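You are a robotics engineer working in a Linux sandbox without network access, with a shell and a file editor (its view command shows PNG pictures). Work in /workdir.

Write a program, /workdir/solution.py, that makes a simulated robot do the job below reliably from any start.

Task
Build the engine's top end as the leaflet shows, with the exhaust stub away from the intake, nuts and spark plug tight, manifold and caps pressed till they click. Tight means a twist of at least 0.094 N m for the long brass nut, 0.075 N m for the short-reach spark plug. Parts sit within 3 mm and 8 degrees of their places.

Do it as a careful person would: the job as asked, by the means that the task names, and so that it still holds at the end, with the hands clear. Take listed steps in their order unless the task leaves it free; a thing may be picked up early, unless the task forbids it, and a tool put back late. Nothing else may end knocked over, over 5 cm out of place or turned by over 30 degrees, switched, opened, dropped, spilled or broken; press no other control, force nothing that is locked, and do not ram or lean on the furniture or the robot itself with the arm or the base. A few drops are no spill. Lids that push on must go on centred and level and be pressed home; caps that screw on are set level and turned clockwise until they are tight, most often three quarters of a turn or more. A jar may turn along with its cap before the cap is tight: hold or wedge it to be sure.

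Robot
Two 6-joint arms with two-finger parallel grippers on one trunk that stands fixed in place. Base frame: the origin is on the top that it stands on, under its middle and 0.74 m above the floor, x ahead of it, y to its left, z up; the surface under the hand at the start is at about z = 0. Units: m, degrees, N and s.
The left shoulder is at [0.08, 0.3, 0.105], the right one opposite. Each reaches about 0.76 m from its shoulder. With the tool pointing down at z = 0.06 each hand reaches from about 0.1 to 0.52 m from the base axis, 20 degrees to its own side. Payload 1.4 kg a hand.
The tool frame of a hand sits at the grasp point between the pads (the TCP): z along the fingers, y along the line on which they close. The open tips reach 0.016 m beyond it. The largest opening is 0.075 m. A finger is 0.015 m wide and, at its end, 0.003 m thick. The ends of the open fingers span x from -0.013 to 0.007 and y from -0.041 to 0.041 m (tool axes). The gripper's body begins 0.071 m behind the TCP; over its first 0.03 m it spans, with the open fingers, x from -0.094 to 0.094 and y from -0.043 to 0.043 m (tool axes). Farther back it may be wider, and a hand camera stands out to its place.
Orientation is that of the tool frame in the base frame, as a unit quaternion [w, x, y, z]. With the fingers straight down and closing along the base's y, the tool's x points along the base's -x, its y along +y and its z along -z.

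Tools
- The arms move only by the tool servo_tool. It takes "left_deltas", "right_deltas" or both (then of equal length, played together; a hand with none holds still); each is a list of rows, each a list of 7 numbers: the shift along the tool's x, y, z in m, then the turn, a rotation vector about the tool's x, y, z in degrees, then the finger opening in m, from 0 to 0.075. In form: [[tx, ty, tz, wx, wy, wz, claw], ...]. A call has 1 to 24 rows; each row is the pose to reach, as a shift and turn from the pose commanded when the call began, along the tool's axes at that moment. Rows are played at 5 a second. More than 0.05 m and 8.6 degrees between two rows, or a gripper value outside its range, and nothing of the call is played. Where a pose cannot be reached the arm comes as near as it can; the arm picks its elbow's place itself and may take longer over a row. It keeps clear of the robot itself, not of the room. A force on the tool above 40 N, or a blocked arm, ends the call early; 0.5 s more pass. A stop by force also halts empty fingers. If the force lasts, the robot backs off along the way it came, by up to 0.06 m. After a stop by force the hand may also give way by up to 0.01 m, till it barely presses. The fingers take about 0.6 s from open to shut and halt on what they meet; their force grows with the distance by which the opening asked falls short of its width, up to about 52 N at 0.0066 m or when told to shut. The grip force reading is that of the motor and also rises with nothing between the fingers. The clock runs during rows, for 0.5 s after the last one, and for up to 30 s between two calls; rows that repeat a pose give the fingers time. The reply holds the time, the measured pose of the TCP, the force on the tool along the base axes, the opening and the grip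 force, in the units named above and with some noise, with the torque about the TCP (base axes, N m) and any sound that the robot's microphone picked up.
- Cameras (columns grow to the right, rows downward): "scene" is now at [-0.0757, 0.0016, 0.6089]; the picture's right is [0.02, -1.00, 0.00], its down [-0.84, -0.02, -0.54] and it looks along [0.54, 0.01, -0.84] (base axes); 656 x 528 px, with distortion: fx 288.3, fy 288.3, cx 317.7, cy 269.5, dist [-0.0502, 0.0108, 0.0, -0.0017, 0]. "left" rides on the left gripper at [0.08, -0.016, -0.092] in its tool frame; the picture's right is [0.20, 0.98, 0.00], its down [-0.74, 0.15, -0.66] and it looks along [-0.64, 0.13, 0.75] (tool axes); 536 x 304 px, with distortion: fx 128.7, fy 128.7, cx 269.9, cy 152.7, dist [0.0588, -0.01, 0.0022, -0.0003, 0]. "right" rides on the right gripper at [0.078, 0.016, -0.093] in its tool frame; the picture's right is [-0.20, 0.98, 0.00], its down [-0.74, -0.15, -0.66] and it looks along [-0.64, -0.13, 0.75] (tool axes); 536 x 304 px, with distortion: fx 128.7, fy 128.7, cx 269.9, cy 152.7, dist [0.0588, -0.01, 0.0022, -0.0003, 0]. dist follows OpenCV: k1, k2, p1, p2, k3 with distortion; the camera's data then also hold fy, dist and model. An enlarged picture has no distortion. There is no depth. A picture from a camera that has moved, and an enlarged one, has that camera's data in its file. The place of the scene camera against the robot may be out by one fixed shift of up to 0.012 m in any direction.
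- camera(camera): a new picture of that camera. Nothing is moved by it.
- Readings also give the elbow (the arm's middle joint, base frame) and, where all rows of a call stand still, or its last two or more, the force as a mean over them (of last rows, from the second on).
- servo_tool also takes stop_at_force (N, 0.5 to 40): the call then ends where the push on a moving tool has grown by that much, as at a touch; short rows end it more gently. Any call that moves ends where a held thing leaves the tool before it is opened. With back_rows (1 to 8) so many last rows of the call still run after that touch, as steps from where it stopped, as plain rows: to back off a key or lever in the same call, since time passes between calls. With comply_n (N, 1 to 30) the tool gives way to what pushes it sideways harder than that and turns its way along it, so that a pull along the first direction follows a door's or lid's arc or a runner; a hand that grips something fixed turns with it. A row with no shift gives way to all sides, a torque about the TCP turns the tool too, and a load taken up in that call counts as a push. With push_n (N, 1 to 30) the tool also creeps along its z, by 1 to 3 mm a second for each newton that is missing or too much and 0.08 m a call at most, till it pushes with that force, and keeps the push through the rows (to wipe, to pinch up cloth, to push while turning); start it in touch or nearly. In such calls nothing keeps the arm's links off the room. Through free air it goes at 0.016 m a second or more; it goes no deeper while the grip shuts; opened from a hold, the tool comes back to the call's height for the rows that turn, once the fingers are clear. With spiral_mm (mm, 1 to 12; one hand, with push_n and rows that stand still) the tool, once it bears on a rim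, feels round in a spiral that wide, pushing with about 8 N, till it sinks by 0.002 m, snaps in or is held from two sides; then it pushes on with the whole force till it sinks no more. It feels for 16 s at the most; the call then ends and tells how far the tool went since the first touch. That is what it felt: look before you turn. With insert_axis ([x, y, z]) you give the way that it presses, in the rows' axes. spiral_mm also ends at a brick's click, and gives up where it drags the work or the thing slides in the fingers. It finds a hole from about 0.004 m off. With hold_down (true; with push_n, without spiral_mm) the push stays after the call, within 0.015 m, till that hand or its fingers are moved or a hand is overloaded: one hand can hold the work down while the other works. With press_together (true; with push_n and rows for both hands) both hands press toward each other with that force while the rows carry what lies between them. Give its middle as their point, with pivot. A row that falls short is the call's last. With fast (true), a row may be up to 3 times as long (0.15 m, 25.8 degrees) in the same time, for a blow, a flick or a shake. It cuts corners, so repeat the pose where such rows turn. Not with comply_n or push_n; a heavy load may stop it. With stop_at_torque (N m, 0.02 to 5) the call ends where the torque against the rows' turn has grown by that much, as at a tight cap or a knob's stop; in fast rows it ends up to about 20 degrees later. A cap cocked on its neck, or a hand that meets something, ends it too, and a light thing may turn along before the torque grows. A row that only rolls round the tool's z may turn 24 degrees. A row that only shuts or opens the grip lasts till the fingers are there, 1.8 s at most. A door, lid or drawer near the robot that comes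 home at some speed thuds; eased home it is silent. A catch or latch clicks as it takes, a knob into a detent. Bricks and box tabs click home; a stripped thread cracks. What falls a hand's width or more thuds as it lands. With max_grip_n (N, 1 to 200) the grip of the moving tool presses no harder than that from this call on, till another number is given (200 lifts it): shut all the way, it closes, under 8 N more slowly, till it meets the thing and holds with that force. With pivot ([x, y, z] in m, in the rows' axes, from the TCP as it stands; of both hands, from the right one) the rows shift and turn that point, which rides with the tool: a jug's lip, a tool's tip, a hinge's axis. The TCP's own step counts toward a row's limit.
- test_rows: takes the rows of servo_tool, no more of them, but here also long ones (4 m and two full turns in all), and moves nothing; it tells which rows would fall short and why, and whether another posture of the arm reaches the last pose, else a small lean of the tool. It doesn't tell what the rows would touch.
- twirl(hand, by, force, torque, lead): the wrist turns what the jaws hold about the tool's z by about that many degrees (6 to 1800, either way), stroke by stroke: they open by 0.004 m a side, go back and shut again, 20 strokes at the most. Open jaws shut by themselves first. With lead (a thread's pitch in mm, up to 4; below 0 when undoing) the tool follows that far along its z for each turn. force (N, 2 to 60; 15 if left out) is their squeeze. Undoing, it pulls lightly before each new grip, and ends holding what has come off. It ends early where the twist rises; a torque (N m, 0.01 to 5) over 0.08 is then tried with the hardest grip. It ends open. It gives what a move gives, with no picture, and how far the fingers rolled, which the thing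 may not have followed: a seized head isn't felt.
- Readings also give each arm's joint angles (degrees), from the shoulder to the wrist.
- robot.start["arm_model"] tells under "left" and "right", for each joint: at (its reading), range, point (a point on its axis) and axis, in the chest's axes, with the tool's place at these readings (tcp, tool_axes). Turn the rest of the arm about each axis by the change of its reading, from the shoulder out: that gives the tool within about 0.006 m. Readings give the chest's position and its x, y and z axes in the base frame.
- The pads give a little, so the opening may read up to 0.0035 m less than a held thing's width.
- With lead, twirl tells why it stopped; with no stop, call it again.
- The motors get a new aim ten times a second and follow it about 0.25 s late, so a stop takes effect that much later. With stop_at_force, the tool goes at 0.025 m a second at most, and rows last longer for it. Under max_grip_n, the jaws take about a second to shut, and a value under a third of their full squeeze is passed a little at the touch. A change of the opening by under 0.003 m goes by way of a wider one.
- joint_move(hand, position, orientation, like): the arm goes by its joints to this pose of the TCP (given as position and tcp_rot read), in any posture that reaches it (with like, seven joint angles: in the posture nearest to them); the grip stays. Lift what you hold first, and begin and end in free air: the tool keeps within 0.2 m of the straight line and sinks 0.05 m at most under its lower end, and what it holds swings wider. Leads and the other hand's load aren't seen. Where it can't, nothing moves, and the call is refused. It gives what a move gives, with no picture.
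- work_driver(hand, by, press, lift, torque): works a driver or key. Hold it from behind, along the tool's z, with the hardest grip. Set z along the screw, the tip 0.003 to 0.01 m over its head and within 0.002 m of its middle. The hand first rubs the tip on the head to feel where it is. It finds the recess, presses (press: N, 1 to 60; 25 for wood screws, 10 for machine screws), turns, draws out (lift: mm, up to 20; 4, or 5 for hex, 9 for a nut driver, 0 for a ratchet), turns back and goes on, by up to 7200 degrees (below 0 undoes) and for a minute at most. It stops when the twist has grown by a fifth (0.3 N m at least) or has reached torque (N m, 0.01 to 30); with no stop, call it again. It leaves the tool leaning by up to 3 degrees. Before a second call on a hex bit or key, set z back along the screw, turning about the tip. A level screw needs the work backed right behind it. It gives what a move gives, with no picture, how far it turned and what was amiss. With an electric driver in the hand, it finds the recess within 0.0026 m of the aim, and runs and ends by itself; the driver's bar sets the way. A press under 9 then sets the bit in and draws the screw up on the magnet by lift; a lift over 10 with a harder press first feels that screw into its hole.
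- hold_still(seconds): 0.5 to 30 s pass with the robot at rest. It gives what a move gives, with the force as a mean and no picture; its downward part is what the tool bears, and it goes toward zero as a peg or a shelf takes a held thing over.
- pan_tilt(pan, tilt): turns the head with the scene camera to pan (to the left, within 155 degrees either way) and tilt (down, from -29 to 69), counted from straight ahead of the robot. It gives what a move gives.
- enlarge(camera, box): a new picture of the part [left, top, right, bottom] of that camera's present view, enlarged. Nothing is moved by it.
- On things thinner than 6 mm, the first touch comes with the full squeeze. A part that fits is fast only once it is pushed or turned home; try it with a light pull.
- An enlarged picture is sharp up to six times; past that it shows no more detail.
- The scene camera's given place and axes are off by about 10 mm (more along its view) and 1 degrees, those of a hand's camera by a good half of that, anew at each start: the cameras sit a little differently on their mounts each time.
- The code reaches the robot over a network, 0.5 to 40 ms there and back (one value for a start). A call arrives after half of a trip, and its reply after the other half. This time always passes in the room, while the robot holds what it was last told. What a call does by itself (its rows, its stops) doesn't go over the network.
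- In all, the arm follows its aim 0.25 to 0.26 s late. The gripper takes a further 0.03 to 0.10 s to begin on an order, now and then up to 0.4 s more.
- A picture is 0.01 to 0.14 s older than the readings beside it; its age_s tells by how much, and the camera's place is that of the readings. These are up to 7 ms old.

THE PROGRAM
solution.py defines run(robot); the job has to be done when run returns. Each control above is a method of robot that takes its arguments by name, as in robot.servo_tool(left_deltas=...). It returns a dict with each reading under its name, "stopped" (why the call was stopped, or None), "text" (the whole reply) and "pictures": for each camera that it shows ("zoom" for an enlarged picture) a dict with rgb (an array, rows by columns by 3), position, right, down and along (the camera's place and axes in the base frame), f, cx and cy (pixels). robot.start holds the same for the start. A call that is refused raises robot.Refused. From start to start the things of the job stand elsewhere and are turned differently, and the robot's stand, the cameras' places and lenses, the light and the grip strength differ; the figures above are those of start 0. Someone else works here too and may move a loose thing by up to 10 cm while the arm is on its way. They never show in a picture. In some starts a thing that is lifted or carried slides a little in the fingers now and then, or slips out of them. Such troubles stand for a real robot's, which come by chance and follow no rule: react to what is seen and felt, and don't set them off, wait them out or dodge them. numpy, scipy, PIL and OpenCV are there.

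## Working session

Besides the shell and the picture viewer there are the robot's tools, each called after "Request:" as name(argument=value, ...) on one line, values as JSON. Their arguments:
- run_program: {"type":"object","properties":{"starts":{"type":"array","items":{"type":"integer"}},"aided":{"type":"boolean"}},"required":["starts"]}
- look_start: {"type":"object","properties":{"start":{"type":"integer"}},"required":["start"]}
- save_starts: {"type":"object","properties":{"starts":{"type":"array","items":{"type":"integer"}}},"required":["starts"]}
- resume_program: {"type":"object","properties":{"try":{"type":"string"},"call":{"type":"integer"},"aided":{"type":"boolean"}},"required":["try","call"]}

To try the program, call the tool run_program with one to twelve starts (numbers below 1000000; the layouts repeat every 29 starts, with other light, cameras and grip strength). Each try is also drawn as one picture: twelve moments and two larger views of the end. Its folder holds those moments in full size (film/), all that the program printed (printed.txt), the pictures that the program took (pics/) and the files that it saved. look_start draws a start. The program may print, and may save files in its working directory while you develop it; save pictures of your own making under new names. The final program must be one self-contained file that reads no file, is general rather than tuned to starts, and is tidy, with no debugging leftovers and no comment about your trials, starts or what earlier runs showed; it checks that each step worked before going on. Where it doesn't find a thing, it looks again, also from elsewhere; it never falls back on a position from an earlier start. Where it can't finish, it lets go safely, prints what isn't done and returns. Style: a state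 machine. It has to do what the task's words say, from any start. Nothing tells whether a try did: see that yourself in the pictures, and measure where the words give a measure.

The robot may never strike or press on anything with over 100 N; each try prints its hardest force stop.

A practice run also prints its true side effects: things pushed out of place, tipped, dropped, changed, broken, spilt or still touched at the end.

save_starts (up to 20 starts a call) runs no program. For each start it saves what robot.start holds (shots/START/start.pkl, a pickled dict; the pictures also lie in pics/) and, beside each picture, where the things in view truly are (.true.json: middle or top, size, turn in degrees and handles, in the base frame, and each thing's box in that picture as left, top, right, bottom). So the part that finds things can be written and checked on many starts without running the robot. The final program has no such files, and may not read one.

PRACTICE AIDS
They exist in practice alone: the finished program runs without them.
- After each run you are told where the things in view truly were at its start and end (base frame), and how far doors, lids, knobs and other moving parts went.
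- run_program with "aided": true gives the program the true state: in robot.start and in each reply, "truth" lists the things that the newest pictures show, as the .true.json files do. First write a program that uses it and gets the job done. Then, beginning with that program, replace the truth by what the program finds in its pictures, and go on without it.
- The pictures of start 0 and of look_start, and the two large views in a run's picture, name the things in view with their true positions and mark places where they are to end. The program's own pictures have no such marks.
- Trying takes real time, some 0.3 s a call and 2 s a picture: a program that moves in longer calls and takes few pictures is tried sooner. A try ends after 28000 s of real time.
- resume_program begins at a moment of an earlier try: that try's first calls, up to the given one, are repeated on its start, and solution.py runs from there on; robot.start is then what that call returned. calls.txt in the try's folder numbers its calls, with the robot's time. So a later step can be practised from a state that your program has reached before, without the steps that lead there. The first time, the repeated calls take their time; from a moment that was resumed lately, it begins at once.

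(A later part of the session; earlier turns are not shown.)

```bash
cd /workdir && cat src/h_planning.py && cat src/e_world.py
```

```text
# ---------------------------------------------------------------- planning ways and grasps

HOVER = 16.0


def balls(arm, frames):
    """Middles and radii of balls that cover the camera, the wrist and the forearm."""
    lens = apply(arm.mount, (0, 0, -12))
    on_tool = [lens, 0.65 * lens + (0, 0, -42), 0.3 * lens + (0, 0, -84), (-44, 0, -115), (-44, 0, -166)]
    elbow, wrist = frames[2, :3, 3], frames[3, :3, 3]
    forearm = wrist + np.linspace(0, 1, 5)[:, None] * (elbow - wrist)
    return (np.r_[apply(frames[-1], on_tool), apply(frames[3], [(70, 0, 50)]), forearm],
            np.array([18, 10, 10, 42, 42, 38, 42, 40, 40, 40, 45]))


def room(arm, q, solids, opening, carried=None):
    """How far the arm at these readings stays from the solids and from itself, less a margin that grows with
    the distance from the fingertips."""
    frames = arm.frames(q)
    skin = hand_skin(opening) if carried is None else np.r_[hand_skin(opening), carried]
    middles, radii = balls(arm, frames)
    points = apply(frames[-1], skin)
    apart = np.r_[distances(solids, points, 25.0), distances(solids, middles, 70.0)]
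    for limb, low, high, radius in ((frames[1], 0, 264, 45), (frames[0], -105, 0, 60)):
        x, y, z = apply(inv(limb), np.r_[points, middles[:4]]).T
        apart[:len(x)] = np.minimum(apart[:len(x)], np.sqrt(x * x + y * y + (z - np.clip(z, low, high)) ** 2) - radius)
    return float((apart - np.r_[0.04 * np.maximum(TIP - skin[:, 2], 0), radii + 4]).min())


def raised(arm, q, height):
    """Readings with the tool that much higher, leaning outward no more than the wrist needs."""
    T = shift(z=height) @ chain(arm.hand, q)[-1]
    for lean in range(0, 80, 3):
        higher = joints(arm.hand, nudged(T, np.r_[0, 0, 0, -lean * turn(2, q[0])[:3, 1]]))
        if leeway(higher) >= min(leeway(q), 1.0) - 0.01:
            return higher
    return None


def route(arm, goal):
    """The corners of a way from the arm's aim to the goal: up, across and down."""
    solids, opening, carried = arm.world.solids(), arm.opening, arm.carried
    ladders = []
    for q in (arm.aim, goal):
        rungs = [q] + [raised(arm, q, height) for height in (25, 55, 90, 130, 170, 210, 250)]
        ladders.append([rung for rung in rungs if rung is not None])

    others, sizes = balls(arm.other, arm.other.frames(arm.other.q))
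    others, sizes = np.r_[others, apply(arm.other.tool, [(-10, 0, -25)])], np.r_[sizes, 45]

    def spare(q):
        middles, radii = balls(arm, arm.frames(q))
        apart = np.linalg.norm(middles[:, None] - others, axis=2) - radii[:, None] - sizes
        return min(apart.min() - 15, room(arm, q, solids, opening, carried))

    def clear(a, b, enough):
        count = int(np.abs((b - a) * (8, 8, 6, 5, 3, 2.5)).sum() / 22) + 2
        return all(spare(a + (b - a) * k / (count - 1)) >= enough for k in sorted(range(count), key=lambda k: k % 4))

    pairs = sorted(itertools.product(*(range(len(ladder)) for ladder in ladders)), key=sum)
    tucks = (None, (-15, 0, 60, 0), (-35, 20, 85, 0), (-20, -55, 10, 0))
    for enough, tuck in itertools.product((14.0, 5.0, min(-3.0, spare(arm.aim) - 1)), tucks):
        for up, down in pairs:
            a, b = ladders[0][up], ladders[1][down]
            across = [a, np.r_[a[0], tuck, a[5]], np.r_[b[0], tuck, b[5]], b] if tuck else [a, b]
            if all(clear(p, q, enough) for p, q in zip(across, across[1:])):
                return ladders[0][1:up + 1] + across[1:-1] + ladders[1][down::-1]
    raise Setback("no clear way")


def strain(q):
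    """The cost of a posture: infinite out of reach, high near the ends of the joints."""
    if leeway(q) < 1:
        return math.inf
    return (max(0.0, 6 - leeway(q)) / 4) ** 2 + (q[5] / 200) ** 2 + (q[4] / 100) ** 2 + (q[1] / 110) ** 2


def crowding(clearance):
    """The cost of having only that much room."""
    if clearance < -1:
        return math.inf
    return (max(0.0, 6 - clearance) / 3.2) ** 3 + 3 * max(0.0, 2.2 - clearance) ** 2


def bite(points):
    """How far the deepest of some points in the tool's frame lies within the outline of the pads."""
    x, _, z = points.T
    return float(np.min([TIP - 0.5 - z, 5.5 - x, (x + 20.3 - 0.9 * z) / 1.345], 0).max(initial=-99))


def grasp_pose(hold, azimuth, lean):
    """The tool's pose in the part's frame. The camera's side of the hand rises with the lean."""
    cosine, sine = math.cos(math.radians(lean)), math.sin(math.radians(lean))
    inward = hold.depth - 6 * (abs(cosine) + abs(sine))
    height = hold.top - inward if cosine > -0.01 else hold.bottom + inward
    return turn(2, azimuth) @ shift(hold.aside * np.sign(lean), 0, height) @ turn(1, lean) @ DOWN @ shift(z=6 - TIP)


VARIANTS = sorted((a + b + c, spare, shallow, slide) for (spare, a), (shallow, b), (slide, c) in itertools.product(
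    ((14, 0), (9, 0.6), (5.5, 2), (4, 5)), ((0, 0), (4, 1.5), (7, 3)), ((0, 0), (1, 0.4), (-1, 0.4), (2, 1), (-2, 1))))


class Grasp:
    """One way to take a part that has the pose T, or to set it down so. The fingers turn a part that lies askew."""

    def __init__(self, arm, kind, T, hold, azimuth, lean, skew=0.0):
        self.arm, self.kind, self.T, self.hold, self.azimuth, self.lean = arm, kind, T, hold, azimuth, lean
        self.key = arm.hand, hold, azimuth % kind.period if kind.period else 0, lean
        self.tool = T @ grasp_pose(hold, azimuth, lean)
        cornered = kind.period == 60 and azimuth % 60 != 0
        self.width = hold.width * (1.15 if cornered else 1)
        self.span = (self.width + 11 * math.sin(math.radians(abs(skew)))) / math.cos(math.radians(skew))
        self.opening, self.grounded, self.snug, self.whole_cost = self.width + 14, False, False, None
        slant = 180 - tilt_of(self.tool)
        self.cost = math.inf
        if slant < 62:
            self.cost = (slant / 35) ** 2 + (4 * self.tool[2, 1]) ** 2 + kind.holds.index(hold) + 3 * cornered
            across = -SIDE[arm.hand] * (self.tool[1, 3] - arm.world.base[1, 3])
            self.cost += strain(arm.reading(self.tool)) + (max(0.0, across - 80) / 40) ** 2 + abs(skew) / 4
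        if self.cost < math.inf and leeway(arm.reading(self.over(HOVER))) < 0.5:
            self.cost = math.inf

    def over(self, margin):
        """The tool's pose, raised till the fingertips are that far above the part."""
        top = apply(self.T, self.kind.corners)[:, 2].max()
        return shift(z=top + margin - apply(self.tool, TOE)[:, 2].min()) @ self.tool

    def fitted(self, solids):
        """Chooses the opening, the height and the spot on the part that suit the surroundings. Gives the whole cost."""
        if self.whole_cost is None:
            self.whole_cost = math.inf
            breadth = solids[:, 4:6].max(1) if self.kind.height < 2 else solids[:, 4:6].min(1)
            below = (breadth + solids[:, 6] > 16) & (solids[:, 7] < max(18, self.kind.underside(self.T) + 1.5))
            if self.cost < math.inf and self._room(shift(z=9) @ self.tool, self.span, solids[below], solids[~below]) > -4:
                self._vary(solids[below], solids[~below])
        return self.whole_cost

    def _room(self, tool, opening, floors, walls):
        q, lens = self.arm.reading(tool), apply(tool @ self.arm.mount, [(0, 0, -12)])
        return min(room(self.arm, q, walls, opening), distances(floors, lens)[0] - 21) if leeway(q) >= 0.5 else -99

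    def _vary(self, floors, walls):
        plain, hold, thickness, tries = self.tool, self.hold, self.kind.height, 5
        flat = 30 if hold.width > 50 else 0
        band = np.array(list(itertools.product(np.linspace(-flat, flat, 1 + flat), [self.width / 2],
                                               np.linspace(hold.bottom, hold.top, 9))))
        bands = [apply(self.T @ turn(2, self.azimuth), band * (1, side, 1)) for side in (1, -1)]
        for price, spare, shallow, slide in VARIANTS:
            cost, opening = self.cost + price, self.span + spare
            if cost >= self.whole_cost or not tries:
                break
            tool = shift(*slide * (11 if flat else 2.5) * unit(plain[:2, 0])) @ plain
            skin = np.r_[hand_skin(opening), toes(self.width), toes((self.width + opening) / 2)]
            points, margins = apply(tool, skin), 0.05 * (TIP - skin[:, 2])
            lift = float((floor_under(floors, points, 1.2) + margins - points[:, 2]).max())
            tool = shift(z=max(shallow, lift)) @ tool
            depth = min(bite(apply(inv(tool), each)) for each in bands)
            cost += 0.4 * max(0.0, 5 - depth) + 2.5 * max(0.0, min(3.0, 0.4 * thickness) - depth)
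            tips = min(distances(walls, apply(tool, skin[skin[:, 2] > 0][:-2 * len(TOE) * 2])).min(),
                       distances(walls, apply(tool, toes(self.width))).min() + 1.5)
            if opening <= 75 and depth > min(2.0, 0.45 * thickness - 1.3) and cost + crowding(tips) < self.whole_cost:
                cost, tries = cost + crowding(min(tips, self._room(tool, opening, floors, walls))), tries - 1
                if cost < self.whole_cost:
                    under = [floor_under(floors, apply(tool, toes(opening)), margin) for margin in (-3, 3)]
                    self.whole_cost, self.tool, self.opening, self.snug = cost, tool, opening, tips < 2.5
                    self.grounded = lift > shallow - 1.5 and (np.ptp(under) < 1 or thickness < 2)
                    self.why = f"spare {spare} shallow {shallow} slide {slide} lift {lift:.1f} bite {depth:.1f} tips {tips:.1f}"  #D


def leans(kind, hold):
    """The leans at which the pads close on a hold and not on something wider."""
    wider = kind.corners[np.abs(kind.corners[:, 1]) > 0.58 * hold.width]
    return [lean for lean in range(-180, 180, 5) if bite(apply(inv(grasp_pose(hold, 0, lean)), wider)) < -2]


def grasps(arms, kind, T, skew=0.0):
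    """The reachable ways to take a part, not yet checked for room."""
    T = about(T, kind.middle)(np.r_[np.zeros(5), skew])
    flipped = about(T, kind.middle)(np.r_[0, 0, 0, 180 * T[:3, 1]])
    poses = [each for each in (T, flipped) if each[2, 2] > -0.5] if kind.reversible else [T]
    found = []
    for P, hold in itertools.product(poses, kind.holds):
        for lean, azimuth in itertools.product(leans(kind, hold), range(0, 360, kind.facets or 15)):
            _, across, up, _ = (P @ turn(2, azimuth) @ turn(1, lean))[2]
            if up > 0.45 and abs(across) < 0.54:
                found += [Grasp(arm, kind, P, hold, azimuth, lean, skew) for arm in arms]
    return [grasp for grasp in found if grasp.cost < math.inf]


class Placing:
    """The best way for an arm to bring a part, which has the pose grip in the tool's frame, to its seat: how the
    part is turned, how high it is let go, and how far it can be turned back and forth there."""

    ABOVE = 9.0

    def __init__(self, arm, step, grip, width, solids):
        def free(seat, height):
            q = arm.reading(shift(z=height) @ seat @ inv(grip))
            return room(arm, q, solids, self.opening) + 2 if leeway(q) >= 1 else -99.0

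        def swing(seat, way):
            return next((a for a in range(0, 90, 6) if min(free(seat @ turn(2, way * (a + 6)), height)
                                                           for height in (0, step.entry + 4)) < 1.5), 90)

        self.cost, self.seat, self.release, self.swing = math.inf, step.seat, 0.0, (0, 0)
        self.opening = 7 + (1.155 * step.kind.holds[0].width if step.thread else width)
        least, best, most = step.slide
        options = []
        for yaw in range(0, 360, 15 if step.kind.period < 180 else step.kind.period):
            seat = step.seat @ turn(2, yaw)
            over = arm.reading(shift(z=step.entry + self.ABOVE) @ seat @ inv(grip))
            options.append((strain(over) + ((180 - tilt_of(grip)) / 35) ** 2, yaw, seat))
        for cost, _, seat in sorted(options, key=lambda each: each[:2]):
            for release in range(least, most + 1, 4):
                total = cost + (3 + 0.06 * release if release > best else 0)
                if total >= self.cost:
                    break
                total, swings = total + crowding(free(seat, release)), (0, 0)
                if step.thread and total < self.cost:
                    swings = swing(seat, 1), swing(seat, -1)
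                    total += 400 / sum(swings) - 2 if sum(swings) >= 72 else math.inf
                if total < self.cost:
                    self.cost, self.seat, self.release, self.swing = total, seat, release, swings
            if step.thread and self.cost < math.inf:
                break


Plan = collections.namedtuple("Plan", "cost grasp stage", defaults=[math.inf, None, None])
Plan.__doc__ = """How to take a part and, if it can't go to its seat at once, how to set it down on the way."""


class Planner:
    """Finds how to get a part to its seat. Grasps like those that have failed cost more."""

    def __init__(self, world, arms, step, part, failed):
        self.world, self.arms, self.step, self.kind, self.failed = world, arms, step, part.kind, failed
        self.solids = world.solids(but=part)
        self._placings = {}

    def placing_cost(self, grasp):
        hand, hold, azimuth, lean = grasp.key
        key = hand, hold, azimuth if self.kind.facets == 180 else 0, lean
        if self.kind is REED:
            key = grasp.key
        if key not in self._placings:
            grip = inv(grasp_pose(*key[1:]))
            self._placings[key] = Placing(grasp.arm, self.step, grip, grasp.width, self.solids).cost
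        return self._placings[key]

    def options(self, T, skews=(0,)):
        found = [grasp for skew in skews for grasp in grasps(self.arms, self.kind, T, skew)]
        for grasp, (arm, tool) in itertools.product(found, self.failed):
            if arm is grasp.arm:
                grasp.cost += 2.5 * max(0.0, 1 - norm(gap(tool, grasp.tool)) / 45)
        return sorted(found, key=lambda grasp: grasp.cost)

    def direct(self, options, best=Plan()):
        """The cheapest of the grasps with which the part can be fitted."""
        for grasp in sorted(options, key=lambda each: each.cost + (each.lean / 35) ** 2):
            if grasp.cost + (grasp.lean / 35) ** 2 < best.cost and abs(grasp.lean) <= 65:
                placing = self.placing_cost(grasp)
                if grasp.cost + placing < best.cost and grasp.fitted(self.solids) + placing < best.cost:
                    best = Plan(grasp.whole_cost + placing, grasp)
        return best

    def stages(self):
        """For each arm, the free spot on the table that suits it best."""
        spots = np.array([(x, y, 0.0) for x in range(-210, 160, 15) for y in range(-450, 451, 15)])
        taken = np.r_[self.solids[self.solids[:, 7] > 0], self.world.blind]
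        free = np.minimum(beside(taken, spots).min(0) - self.kind.radius, 45)
        reaches = [np.linalg.norm((spots - apply(self.world.base, foot(arm.hand)))[:, :2], axis=1) for arm in self.arms]
        return [spots[np.argmax(free - 0.2 * abs(reach - 320) - 0.03 * abs(spots[:, 1]))] for reach in reaches]

    def rest(self, grasp):
        """How to set the part down much as it lay when it was taken with that grasp."""
        (x, y, _), lift = self.stages()[0], -self.kind.underside(grasp.T)
        middle = apply(grasp.T, self.kind.middle)
        poses = [shift(x, y, lift) @ turn(2, yaw) @ shift(*-middle[:2]) @ grasp.T for yaw in range(0, 360, 20)]
        options = [Grasp(grasp.arm, self.kind, T, grasp.hold, grasp.azimuth, grasp.lean) for T in poses]
        return min(options + [grasp], key=lambda each: each.fitted(self.solids) + 50 * (each is grasp))

    def plan(self, T):
        best, round_and_upright = Plan(), not self.kind.facets and abs(T[2, 2]) > 0.8
        for skews in ((0,), (15, -15), (30, -30))[:1 if round_and_upright else 3]:
            if best.cost > 30:
                options = self.options(T, skews)
                best = self.direct(options, best)
                best = self.staged(T, options, best) if best.cost > 11 else best
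        return best

    def staged(self, T, options, best):
        """The cheapest way to set the part down where it can be taken better, if that is cheaper than the best so far."""
        firsts = collections.defaultdict(list)
        for grasp in options:
            firsts[grasp.key].append(grasp)
        now = 90 - abs(90 - tilt_of(T)) if self.kind.reversible else tilt_of(T)
        for tilt in (tilt for tilt in self.kind.rests if tilt == 0 or 30 < abs(tilt) < now + 20):
            for (arm, spot), yaw in itertools.product(zip(self.arms, self.stages()),
                                                      range(0, 360 if tilt else self.kind.period or 1, 30)):
                seconds = grasps([arm], self.kind, self.kind.resting(*spot, yaw, tilt))
                onward = 4 + self.direct(seconds, Plan(25 + abs(tilt) / 5 if abs(tilt) < now - 20 else math.inf)).cost
                for second in seconds:
                    for first in firsts[second.key]:
                        if all(cost() + second.cost + onward < best.cost
                               for cost in (lambda: first.cost, lambda: first.fitted(self.solids))):
                            cost = first.whole_cost + second.fitted(self.solids) + onward
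                            best = Plan(cost, first, second) if cost < best.cost else best
        return best


# ---------------------------------------------------------------- what stands where

def solid(points, top=None):
    """An upright box or cylinder round the points: middle, direction, half sides, rounding and top."""
    flat = np.ascontiguousarray(points[:, :2], np.float32)
    top = points[:, 2].max() if top is None else top
    (x, y), (length, width), angle = cv2.minAreaRect(flat)
    radius = float(np.linalg.norm(flat - (x, y), axis=1).max())
    if math.pi * radius ** 2 < length * width:
        return [x, y, 1, 0, 0, 0, radius, top]
    return [x, y, math.cos(math.radians(angle)), math.sin(math.radians(angle)), length / 2, width / 2, 0, top]


def stepped(points, shares=(0, 0.3, 0.5, 0.7)):
    """Solids that follow a body where it narrows toward its top."""
    low, high = points[:, 2].min(), points[:, 2].max()
    solids = []
    for lower, upper in zip(shares, (*shares[1:], 1)):
        step = solid(points[points[:, 2] >= low + lower * (high - low)], low + upper * (high - low))
        if solids and sum(step[4:7]) > sum(solids[-1][4:7]) - 1.5:
            solids[-1][7] = step[7]
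        else:
            solids.append(step)
    return solids


def beside(solids, points):
    """How far each point is from each solid, seen from above."""
    x, y, c, s, a, b, rounding, _ = solids.T[:, :, None]
    dx, dy = points[:, 0] - x, points[:, 1] - y
    u, v = np.abs(c * dx + s * dy) - a, np.abs(c * dy - s * dx) - b
    return np.sqrt(np.maximum(u, 0) ** 2 + np.maximum(v, 0) ** 2) + np.minimum(np.maximum(u, v), 0) - rounding


def floor_under(solids, points, margin):
    """The top of the highest solid that comes within a margin of each point, seen from above."""
    return ((beside(solids, points) < margin) * solids[:, 7:]).max(0)


def distances(solids, points, far=40.0):
    """How far each point is from the nearest solid."""
    low, high = points.min(0), points.max(0)
    close = beside(solids, (low + high)[None] / 2)[:, 0] < far + norm((high - low)[:2]) / 2
    solids = solids[close & (solids[:, 7] > low[2] - far)].astype(np.float32)
    points = points.astype(np.float32)
    side, over = beside(solids, points), points[:, 2] - solids[:, 7:]
    apart = np.where((side > 0) & (over > 0), np.sqrt(side * side + over * over), np.maximum(side, over))
    return apart.min(0, initial=far)


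FIXED = np.array([solid(piece.faces.reshape(-1, 3)) for piece in FIXTURES + NEIGHBOURS + [TABLE]]
                 + [[x + dx, y + dy, 1, 0, 0, 0, (outer - inner) / 2, top] for x, y, outer, inner, top in HOLDERS
                    for dx, dy, _ in circle((outer + inner) / 2, 0, int(outer))])


class Part:
    """A part with its pose, how well it showed there and from where."""

    def __init__(self, kind, T, score, eye):
        self.kind, self.T, self.score, self.eye = kind, T, score, eye
        self.fitted = False

    @property
    def middle(self):
        return apply(self.T, self.kind.middle)

    @property
    def skin(self):
        return apply(self.T, self.kind.skin)

    def overlaps(self, other):
        """Whether the two can't both be there, or are one part seen at two depths."""
        if self.kind is other.kind and norm(np.cross(other.middle - self.middle, unit(self.eye - self.middle))) < 6:
            return True
        return any(beside(np.array([solid(a.skin)]), b.middle[None])[0, 0] < 0
                   and b.skin[:, 2].min() < a.skin[:, 2].max() - 0.6 and a.skin[:, 2].min() < b.skin[:, 2].max() + 1
                   for a, b in ((self, other), (other, self))) or norm(self.middle - other.middle) < 8


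class World:
    """The bench with the parts that are known to lie on it or to sit on the engine."""

    def __init__(self):
        self.calibration = Calibration()
        self.leaflet = None
        self.parts, self.mirages, self.unseen = [], [], np.zeros((0, 3))

    @property
    def base(self):
        return inv(self.calibration.bench())

    @property
    def complete(self):
        return len(self.parts) == len(STEPS)

    @property
    def doubts(self):
        return [part.middle for part in self.parts if part.score < CLEAR and not part.fitted]

    @property
    def blind(self):
        """Solids for the spots that no picture has shown."""
        return np.c_[self.unseen[:, :2], np.tile([1, 0, 0, 0, 8, 0], (len(self.unseen), 1))]

    def loose(self, kind):
        return [part for part in self.parts if part.kind is kind and not part.fitted]

    def bodies(self, but=None):
        return [(BENCH, np.eye(4))] + [(part.kind.shape, part.T) for part in self.parts if part is not but]

    def furniture(self):
        """The solids of everything but the parts."""
        robot = [circle(52, 60), circle(42, 130), circle(24, 330) - (8, 0, 0), circle(40, 700) - (50, 0, 0)]
        robot += [ring + (60, y, 0) for y in (-300, 300) for ring in (circle(45, 140), oblong(68, 200, 2))]
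        board = [oblong(200 - x, 435, 1.74 * (x + 10)) + (100 + x / 2 - 3, 0, 0) for x in range(0, 150, 10)]
        return np.r_[FIXED, [solid(apply(self.base, ring)) for ring in robot],
                     [solid(apply(self.leaflet, ring)) for ring in board]]

    def solids(self, but=None):
        parts = [step for part in self.parts if part is not but for step in stepped(part.skin)]
        return np.r_[self.furniture(), np.reshape(parts, (-1, 8))]

    def floors(self):
        """The solids on which a part may rest."""
        solids = np.r_[self.furniture(), np.reshape([solid(part.skin) for part in self.parts if part.fitted], (-1, 8))]
        engine = np.hypot(*solids[:, :2].T) < 100
        return solids[(solids[:, 4:7].max(1) > 16) & (engine | (solids[:, 7] < 18))]


def unrest(solids, kind, T):
    """How deep a part with that pose would be in the solids, or how far one side of it would be from support."""
    points = apply(T, kind.skin)
    apart = distances(solids, points, 10.0)
    sides = circle(1, 0, 8) @ (points - apply(T, kind.middle)).T > -0.1 * kind.radius
    return float(max(-apart.min(), np.where(sides, apart, 10).min(1).max()))


def supported(floors, kind, T, eye):
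    """The poses like T, on the line of sight through it, in which a part rests on one of the floors."""
    middle, found = apply(T, kind.middle), []
    levels = np.unique(floors[:, 7])[::-1]
    moves = (levels - kind.underside(T))[:, None] * (middle - eye) / (middle[2] - eye[2])
    for level, move, apart in zip(levels, moves, beside(floors, middle + moves).T):
        if (apart[floors[:, 7] == level].min() < (0.5 * kind.radius if kind.height < 2 else 2.5)
                and apart[floors[:, 7] > level].min(initial=0) > -1.5):
            found.append(shift(*move) @ T)
    return found
```

```bash
cd /workdir && cat src/b_shapes.py
```

```text
# ---------------------------------------------------------------- the bench
# Its frame lies on the table under the bore: x away from the robot, the intake toward -y.

DECK, STUD_TOP, INTAKE_TOP, INTAKE_Y = 84.0, 178.0, 79.5, -82.0
STUDS = ((20, -26), (-20, 26), (20, 26), (-20, -26))
CORNERS = tuple(itertools.product((-1, 1), repeat=2))


def crankcase():
    crank = shift(z=43.8) @ turn(1, -90)
    pieces = [block(124, 190, 0, 8, step=4).at(0, -25),
              block(58.2, 78.2, 78, DECK, 7).where(lambda x, y, z: z > 83),
              block(52.3, 74.7, 8, 78, 4),
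              lathe([(16.5, DECK), (16.5, 119.5), (14.5, 121.2), (0, 121.2)], 32),
              (lathe([(22, 56), (22, 73.5), (17.8, 73.5), (17.8, INTAKE_TOP), (0, INTAKE_TOP)], 32)
               + rim(oblong(17.4, 23.6, INTAKE_TOP))).at(0, INTAKE_Y),
              block(41.5, 105, 8, 56, 5).at(0, -52.5).where(lambda x, y, z: z < 52),
              lathe([(0, -51.4), (32.5, -51.4), (32.5, -36), (0, -36)], 32).moved(crank),
              lathe([(31.1, 26), (31.1, 33), (0, 33)], 32).moved(crank),
              lathe([(13.7, 33), (13.7, 41), (0, 41)]).moved(crank),
              lathe([(5.5, 41), (5.5, 56), (0, 56)], 12).moved(crank)]
    pieces += [prism(circle(6.2, 8, 6), 12).at(51.2 * a, 84.2 * b - 25).where(lambda x, y, z: z > 11.9)
               for a, b in CORNERS]
    stud = lathe([(3, DECK), (3, STUD_TOP - 1.8), (2, STUD_TOP), (0, STUD_TOP)], 16, 1.5)
    return pieces + [stud.at(x, y).where(lambda x, y, z: abs(z - STUD_TOP + 1.8) > 0.1) for x, y in STUDS]


def boards():
    pieces = [block(7, 190, 9, 17).at(34.4, 230.4)]
    for x, y, length, width in ((-17.9, 230.4, 165, 220), (-7.8, -290.3, 185, 200)):
        pieces.append(block(length, width, 0, 9, step=3).at(x, y).where(lambda x, y, z: z > 8))
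        pieces += [prism(circle(3.3, 9, 12), 10.4).at(x + a * (length / 2 - 7), y + b * (width / 2 - 7))
                   for a, b in CORNERS]
    pieces += [block(75, 5.8, 9, 17).at(-52.8, y) for y in (154.4, 196.6, 264.6, 306.8)]
    return pieces + [prism(circle(3, 9, 12), 15).at(-14.8, y) for y in (-220.7, -270.7)]


HOLDERS = ((50, -230.3, 13.4, 7.2, 21.5), (45, -350.4, 20.5, 14.2, 29.7))
RINGS = [lathe([(outer, 9), (outer, top), (inner, top), (inner, 9)]).at(x, y) for x, y, outer, inner, top in HOLDERS]
FIXTURES = crankcase() + boards()
BENCH = sum(FIXTURES + RINGS)
NEIGHBOURS = [block(120, 220, 0, 100).at(372, 420), prism(circle(42, 0), 70).at(360, -408),
              prism(circle(58, 0), 85).at(68, 600), prism(circle(52, 0), 35).at(-58, 603),
              block(2000, 100, 0, 2000, step=2000).at(0, -686), block(100, 2000, 0, 2000, step=2000).at(475, 0)]
TABLE = block(3000, 3000, -40, 0, step=3000)
LEAFLET = block(300, 427, -4, 0, step=10).at(150).moved(turn(1, -60)).where(lambda x, y, z: z > 1.732 * x - 0.1)
FOOTING = [lathe([(50, 0), (50, 8), (0, 8)], 32).where(lambda x, y, z: z > 7.9)] + [
    block(68, 200, 0, 2, 8).at(60, y).where(lambda x, y, z: (z > 1.9) & (abs(y) < 255)) for y in (-300, 300)]


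# ---------------------------------------------------------------- the hand

def finger():
    """One finger in the tool's frame, with its pad on y = 0."""
    sections = ((-60, 8.0, -70.5, 4.4, 23.6, 2.6), (-49.0, 8.0, -65.5, 3.4, 23.6, 2.6), (-11.5, 5.3, -30.0, 0.8, 7.6, -0.5),
                (3.6, 5.5, -16.8, 0.0, 5.0, 0), (12.0, 5.5, -8.8, 0, 3.4, 0), (16, 5.5, -5.4, 0, 3.1, 0))
    rings = [np.array([(front - bevel, back, z), (rear, back, z), (rear, pad, z), (front, pad, z)])
             for z, front, rear, pad, back, bevel in sections]
    return loft(rings + [np.broadcast_to(rings[-1].mean(0), (4, 3))], 2).where(lambda x, y, z: z > -50)


FINGER = finger()
TIP = 17.0
TOE = np.array([(x, y, TIP) for x in (-6.5, -3, 0, 3, 6) for y in (0, 3)])
FINGER_SKIN = np.r_[TOE, [p for p in FINGER.dots(3.0) if 2 < p[2] < 15], [p for p in FINGER.dots(6.0) if p[2] <= 2]]
PALM = block(92, 88, -92, -61, step=100).at(-42)
PALM_SKIN = PALM.dots(10.0)
WRIST = PALM + prism(circle(40, -205, 8), -92, 200).at(-44) + block(80, 30, -112, -88, step=100).at(35)
LENS = block(40, 40, -28, -2, step=100)
LIMB = lathe([(0, -45), (45, -45), (45, 300), (0, 300)], 8, 400)
PEDESTAL = prism(circle(50, 0, 8), 140, 400)
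POLE = loft([circle(20, 100, 8), circle(20, 550, 8) - (68, 0, 0)], 500) + prism(circle(52, 0, 8), 50, 400)


def fingers(opening):
    one = FINGER.at(0, opening / 2)
    return one + one.moved(np.diag([1.0, -1, 1, 1]))


def toes(opening):
    one = TOE + (0, opening / 2, 0)
    return np.r_[one, one * (1, -1, 1)]


def hand_skin(opening):
    one = FINGER_SKIN + (0, opening / 2, 0)
    return np.r_[one, one * (1, -1, 1), PALM_SKIN]


# ---------------------------------------------------------------- the parts

Hold = collections.namedtuple("Hold", "width bottom top depth aside", defaults=[0.0])
Hold.__doc__ = """A band round a part for the pads, how deep the tips go past its top and how far beside the axis."""


class Kind:
    """A sort of part. Its frame lies in the middle of its underside as it is fitted.

    tints: the least and most of its colour (see tint); holds: the widest last; period: the turn about its axis that
    leaves it the same (0 if it is round); facets: the same for where it can be gripped; rests: the tilts about y at
    which it can lie; reversible: either end may go down."""

    def __init__(self, name, shape, tints, holds, period=0, facets=None, rests=(0,), reversible=False, mass=0.01,
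                 squeeze=200):
        self.name, self.shape, self.tints, self.period = name, shape, np.array(tints), period
        self.holds = [Hold(*each) for each in holds]
        self.facets = period if facets is None else facets
        self.rests, self.reversible, self.mass, self.squeeze = rests, reversible, mass, squeeze
        self.corners = np.unique(shape.faces.reshape(-1, 3).round(2), axis=0)
        self.height = float(self.corners[:, 2].max())
        self.middle = np.array([0, 0, self.height / 2])
        self.radius = float(np.linalg.norm(self.corners - self.middle, axis=1).max())
        self.skin = shape.dots(max(4.0, self.radius / 7))
        self._sketches = {}

    def sketch(self, eye):
        """A rough outline as seen from an eye given in the part's frame."""
        key = tuple(np.round(6 * unit(eye - self.middle)))
        if key not in self._sketches:
            points, along = outline(self.shape, np.eye(4), self.middle + 300 * unit(np.array(key)), most=200)
            every = max(1, len(points) // 48)
            self._sketches[key] = points[::every], along[::every]
        return self._sketches[key]

    def resting(self, x, y, level, yaw, tilt):
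        """The pose in which the part lies on a level with its middle over (x, y)."""
        T = turn(2, yaw) @ turn(1, tilt) @ turn(2, 30 if self.period == 60 else 0) @ shift(*-self.middle)
        return shift(x, y, level - self.underside(T)) @ T

    def underside(self, T):
        return float(apply(T, self.corners)[:, 2].min())


def tube(outer, inner, height, bevel):
    return lathe([(inner, 0), (outer - bevel, 0), (outer, bevel), (outer, height - bevel), (outer - bevel, height),
                  (inner, height), (inner, 0)], 24, 1.2)


def cup(outer, inner, height):
    return lathe([(0, height - 2), (inner, height - 2), (inner, 0), (outer, 0), (outer, height - 1),
                  (outer - 1, height), (0, height)], 32, 2).where(lambda x, y, z: (z < 1) | (np.hypot(x, y) > inner + 0.2))


def stud_holes(radius, z):
    return sum(rim(circle(radius, z, 16)).at(y, x) for x, y in STUDS)


def gasket(bore, hole):
    return block(78, 58, 0, 1, 7) + rim(circle(bore, 1, 48)) + stud_holes(hole, 1)


STUB = lathe([(9.5, 39), (9.5, 54), (0, 54)], step=1).moved(shift(z=21) @ turn(1, 90))


def cylinder():
    return (block(78, 58, 0, 56, 7).where(lambda x, y, z: (z < 0.1) | (z > 55.9)) + rim(circle(17, 56, 48))
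            + stud_holes(5.1, 56) + STUB)


def head():
    bosses = sum(lathe([(7.8, 7), (7.8, 23.6), (3.5, 23.6), (3.5, 7)], 16).at(y, x) for x, y in STUDS)
    bosses += lathe([(13.2, 7), (13.2, 23.8), (7.2, 23.8), (7.2, 7)], 32)
    fins = sum(block(76, 1.6, 7, 22.4, step=8).at(0, 7.1 * k) for k in (-1.5, -0.5, 0.5, 1.5))
    return block(78, 58, 0, 7, 7) + (bosses + fins).where(lambda x, y, z: z > 22.3) + stud_holes(3.5, 0).moved(turn(0, 180))


def plug():
    return (lathe([(0, 0), (5.5, 0), (6.1, 0.7), (6.1, 11.2), (9.5, 11.2), (9.5, 20.3)], step=2)
            + prism(circle(12.1, 20.3, 6), 29.8, 2).moved(turn(2, 30))
            + lathe([(5.8, 29.8), (5.1, 59), (4.2, 60.3), (2.5, 60.3), (2.5, 68), (0, 68)], 16, 2))


def reed():
    wedge = loft([oblong(0, 0, 0), oblong(2.4, 22.3, 0), oblong(16.5, 22.3, 20)], 1)
    return wedge + lathe([(0, 20), (16, 20), (16, 22.7), (11, 22.7), (11, 35), (8.1, 35), (8.1, 22.7)], 32, 2)


def manifold():
    return lathe([(11.5, 17), (18.2, 11), (18.2, 0), (22, 0), (22, 13), (13.6, 19.5), (13.6, 34), (11.5, 34),
                  (11.5, 17)], 32).where(lambda x, y, z: (z < 0.1) | (z > 33.9) | (np.hypot(x, y) > np.interp(z, (11, 19.5), (21, 13))))


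def nut():
    hole = rim(circle(3.2, 0, 16))
    return prism(circle(7.5, 0, 6), 18, 1.2).moved(turn(2, 30)) + hole.at(z=18) + hole.moved(turn(0, 180))


METAL, BLACK = ((-0.7, -0.4, -0.6), (3, 0.0, -0.05)), ((-4, -0.5, -0.6), (-0.25, 0.0, -0.05))
DOWEL = Kind("dowel", tube(4.85, 3.4, 19, 0.5), BLACK, [(9.7, 0, 19, 11)], rests=(0, 90), reversible=True)
BASE_GASKET = Kind("base gasket", gasket(18.3, 5.2), ((-1, -1.2, -0.3), (1, -0.35, 0.3)), [(58, 0, 1, 6, 22)], 180,
                   rests=(0, 11), reversible=True, squeeze=25)
CYLINDER = Kind("cylinder", cylinder(), METAL, [(58, 0, 56, 20)], 360, 180, rests=(0, -90, 180), mass=0.42)
HEAD_GASKET = Kind("head gasket", gasket(17.2, 3.4), ((-1.5, -0.3, -0.5), (2, 0.8, 1)), [(58, 0, 1, 6)], 180,
                   rests=(0, 11), reversible=True, squeeze=25)
HEAD = Kind("head", head(), BLACK, [(58, 0, 7, 7)], 180, rests=(0, 90, 180), mass=0.15)
WASHER = Kind("washer", tube(7.5, 3.4, 3, 0.4), METAL, [(15, 0, 3, 5, -2.5)], rests=(0, 27), reversible=True)
NUT = Kind("nut", nut(), ((-1.5, -0.2, 0.2), (1, 0.4, 1.5)), [(13, 0, 18, 12)], 60, 30, rests=(0, 90), reversible=True)
PLUG = Kind("spark plug", plug(), METAL, [(21, 20.3, 29.8, 12)], 60, 30, rests=(0, 82, 98), mass=0.05)
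SUPPRESSOR = Kind("suppressor cap", cup(10, 6.5, 43), ((-1.5, 0.2, 0.15), (1, 1.1, 1.5)), [(20, 0, 43, 18)],
                  rests=(0, 90, 180))
REED = Kind("reed valve", reed(), ((-1.5, -0.4, -0.6), METAL[1]), [(21, 22.7, 35, 9), (32, 20, 22.7, 6.5)], 180, 0,
            rests=(0, 54, 112, 180))
MANIFOLD = Kind("manifold", manifold(), BLACK, [(27.2, 19.5, 34, 12), (44, 0, 13, 11)], rests=(0, 90, 112, 180))
DUST_CAP = Kind("red cap", cup(17.5, 14, 11.5), ((-1.5, 0.55, -0.5), (1, 2, 0.25)), [(35, 0, 11.5, 9)],
                rests=(0, 90, 180))


Thread = collections.namedtuple("Thread", "depth pitch tight")
Thread.__doc__ = """How far over its seat a thread takes, its pitch and the twist (N m) at which it is tight."""


class Step:
    """A part's place on the engine, the height at which its underside first meets its guide, and either its thread,
    or that it clicks home, or the least, the best and the most that it is left to slide down by itself."""

    def __init__(self, kind, place, entry, thread=None, clicks=False, slide=(0, 0, 0), yaw=90):
        self.kind, self.seat, self.entry = kind, shift(*place) @ turn(2, yaw), entry - place[2]
        self.thread, self.clicks, self.slide = thread, clicks, slide


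STEPS = [*(Step(DOWEL, (x, y, 79.5), STUD_TOP, slide=(0, 3, 45)) for x, y in STUDS[:2]),
         Step(BASE_GASKET, (0, 0, DECK), STUD_TOP, slide=(7, 11, 35)),
         Step(CYLINDER, (0, 0, 85), STUD_TOP),
         Step(HEAD_GASKET, (0, 0, 141), STUD_TOP, slide=(7, 11, 15)),
         Step(HEAD, (0, 0, 142), STUD_TOP, slide=(0, 0, 4)),
         *(Step(WASHER, (x, y, 166), STUD_TOP, slide=(2, 2, 6)) for x, y in STUDS),
         *(Step(NUT, (x, y, 169), STUD_TOP, Thread(6.0, 1.0, 0.094)) for x, y in STUDS),
         Step(PLUG, (0, 0, 154.8), 166, Thread(5.2, 1.25, 0.075)),
         Step(SUPPRESSOR, (0, 0, 184.5), 222.8, clicks=True),
         Step(REED, (0, INTAKE_Y, 59.5), INTAKE_TOP, slide=(0, 0, 12), yaw=0),
         Step(MANIFOLD, (0, INTAKE_Y, 73.5), 94.5, clicks=True),
         Step(DUST_CAP, (0, INTAKE_Y, 99), 107.5, clicks=True)]
KINDS = (CYLINDER, HEAD, BASE_GASKET, HEAD_GASKET, MANIFOLD, DUST_CAP, SUPPRESSOR, PLUG, REED, NUT, WASHER, DOWEL)
```

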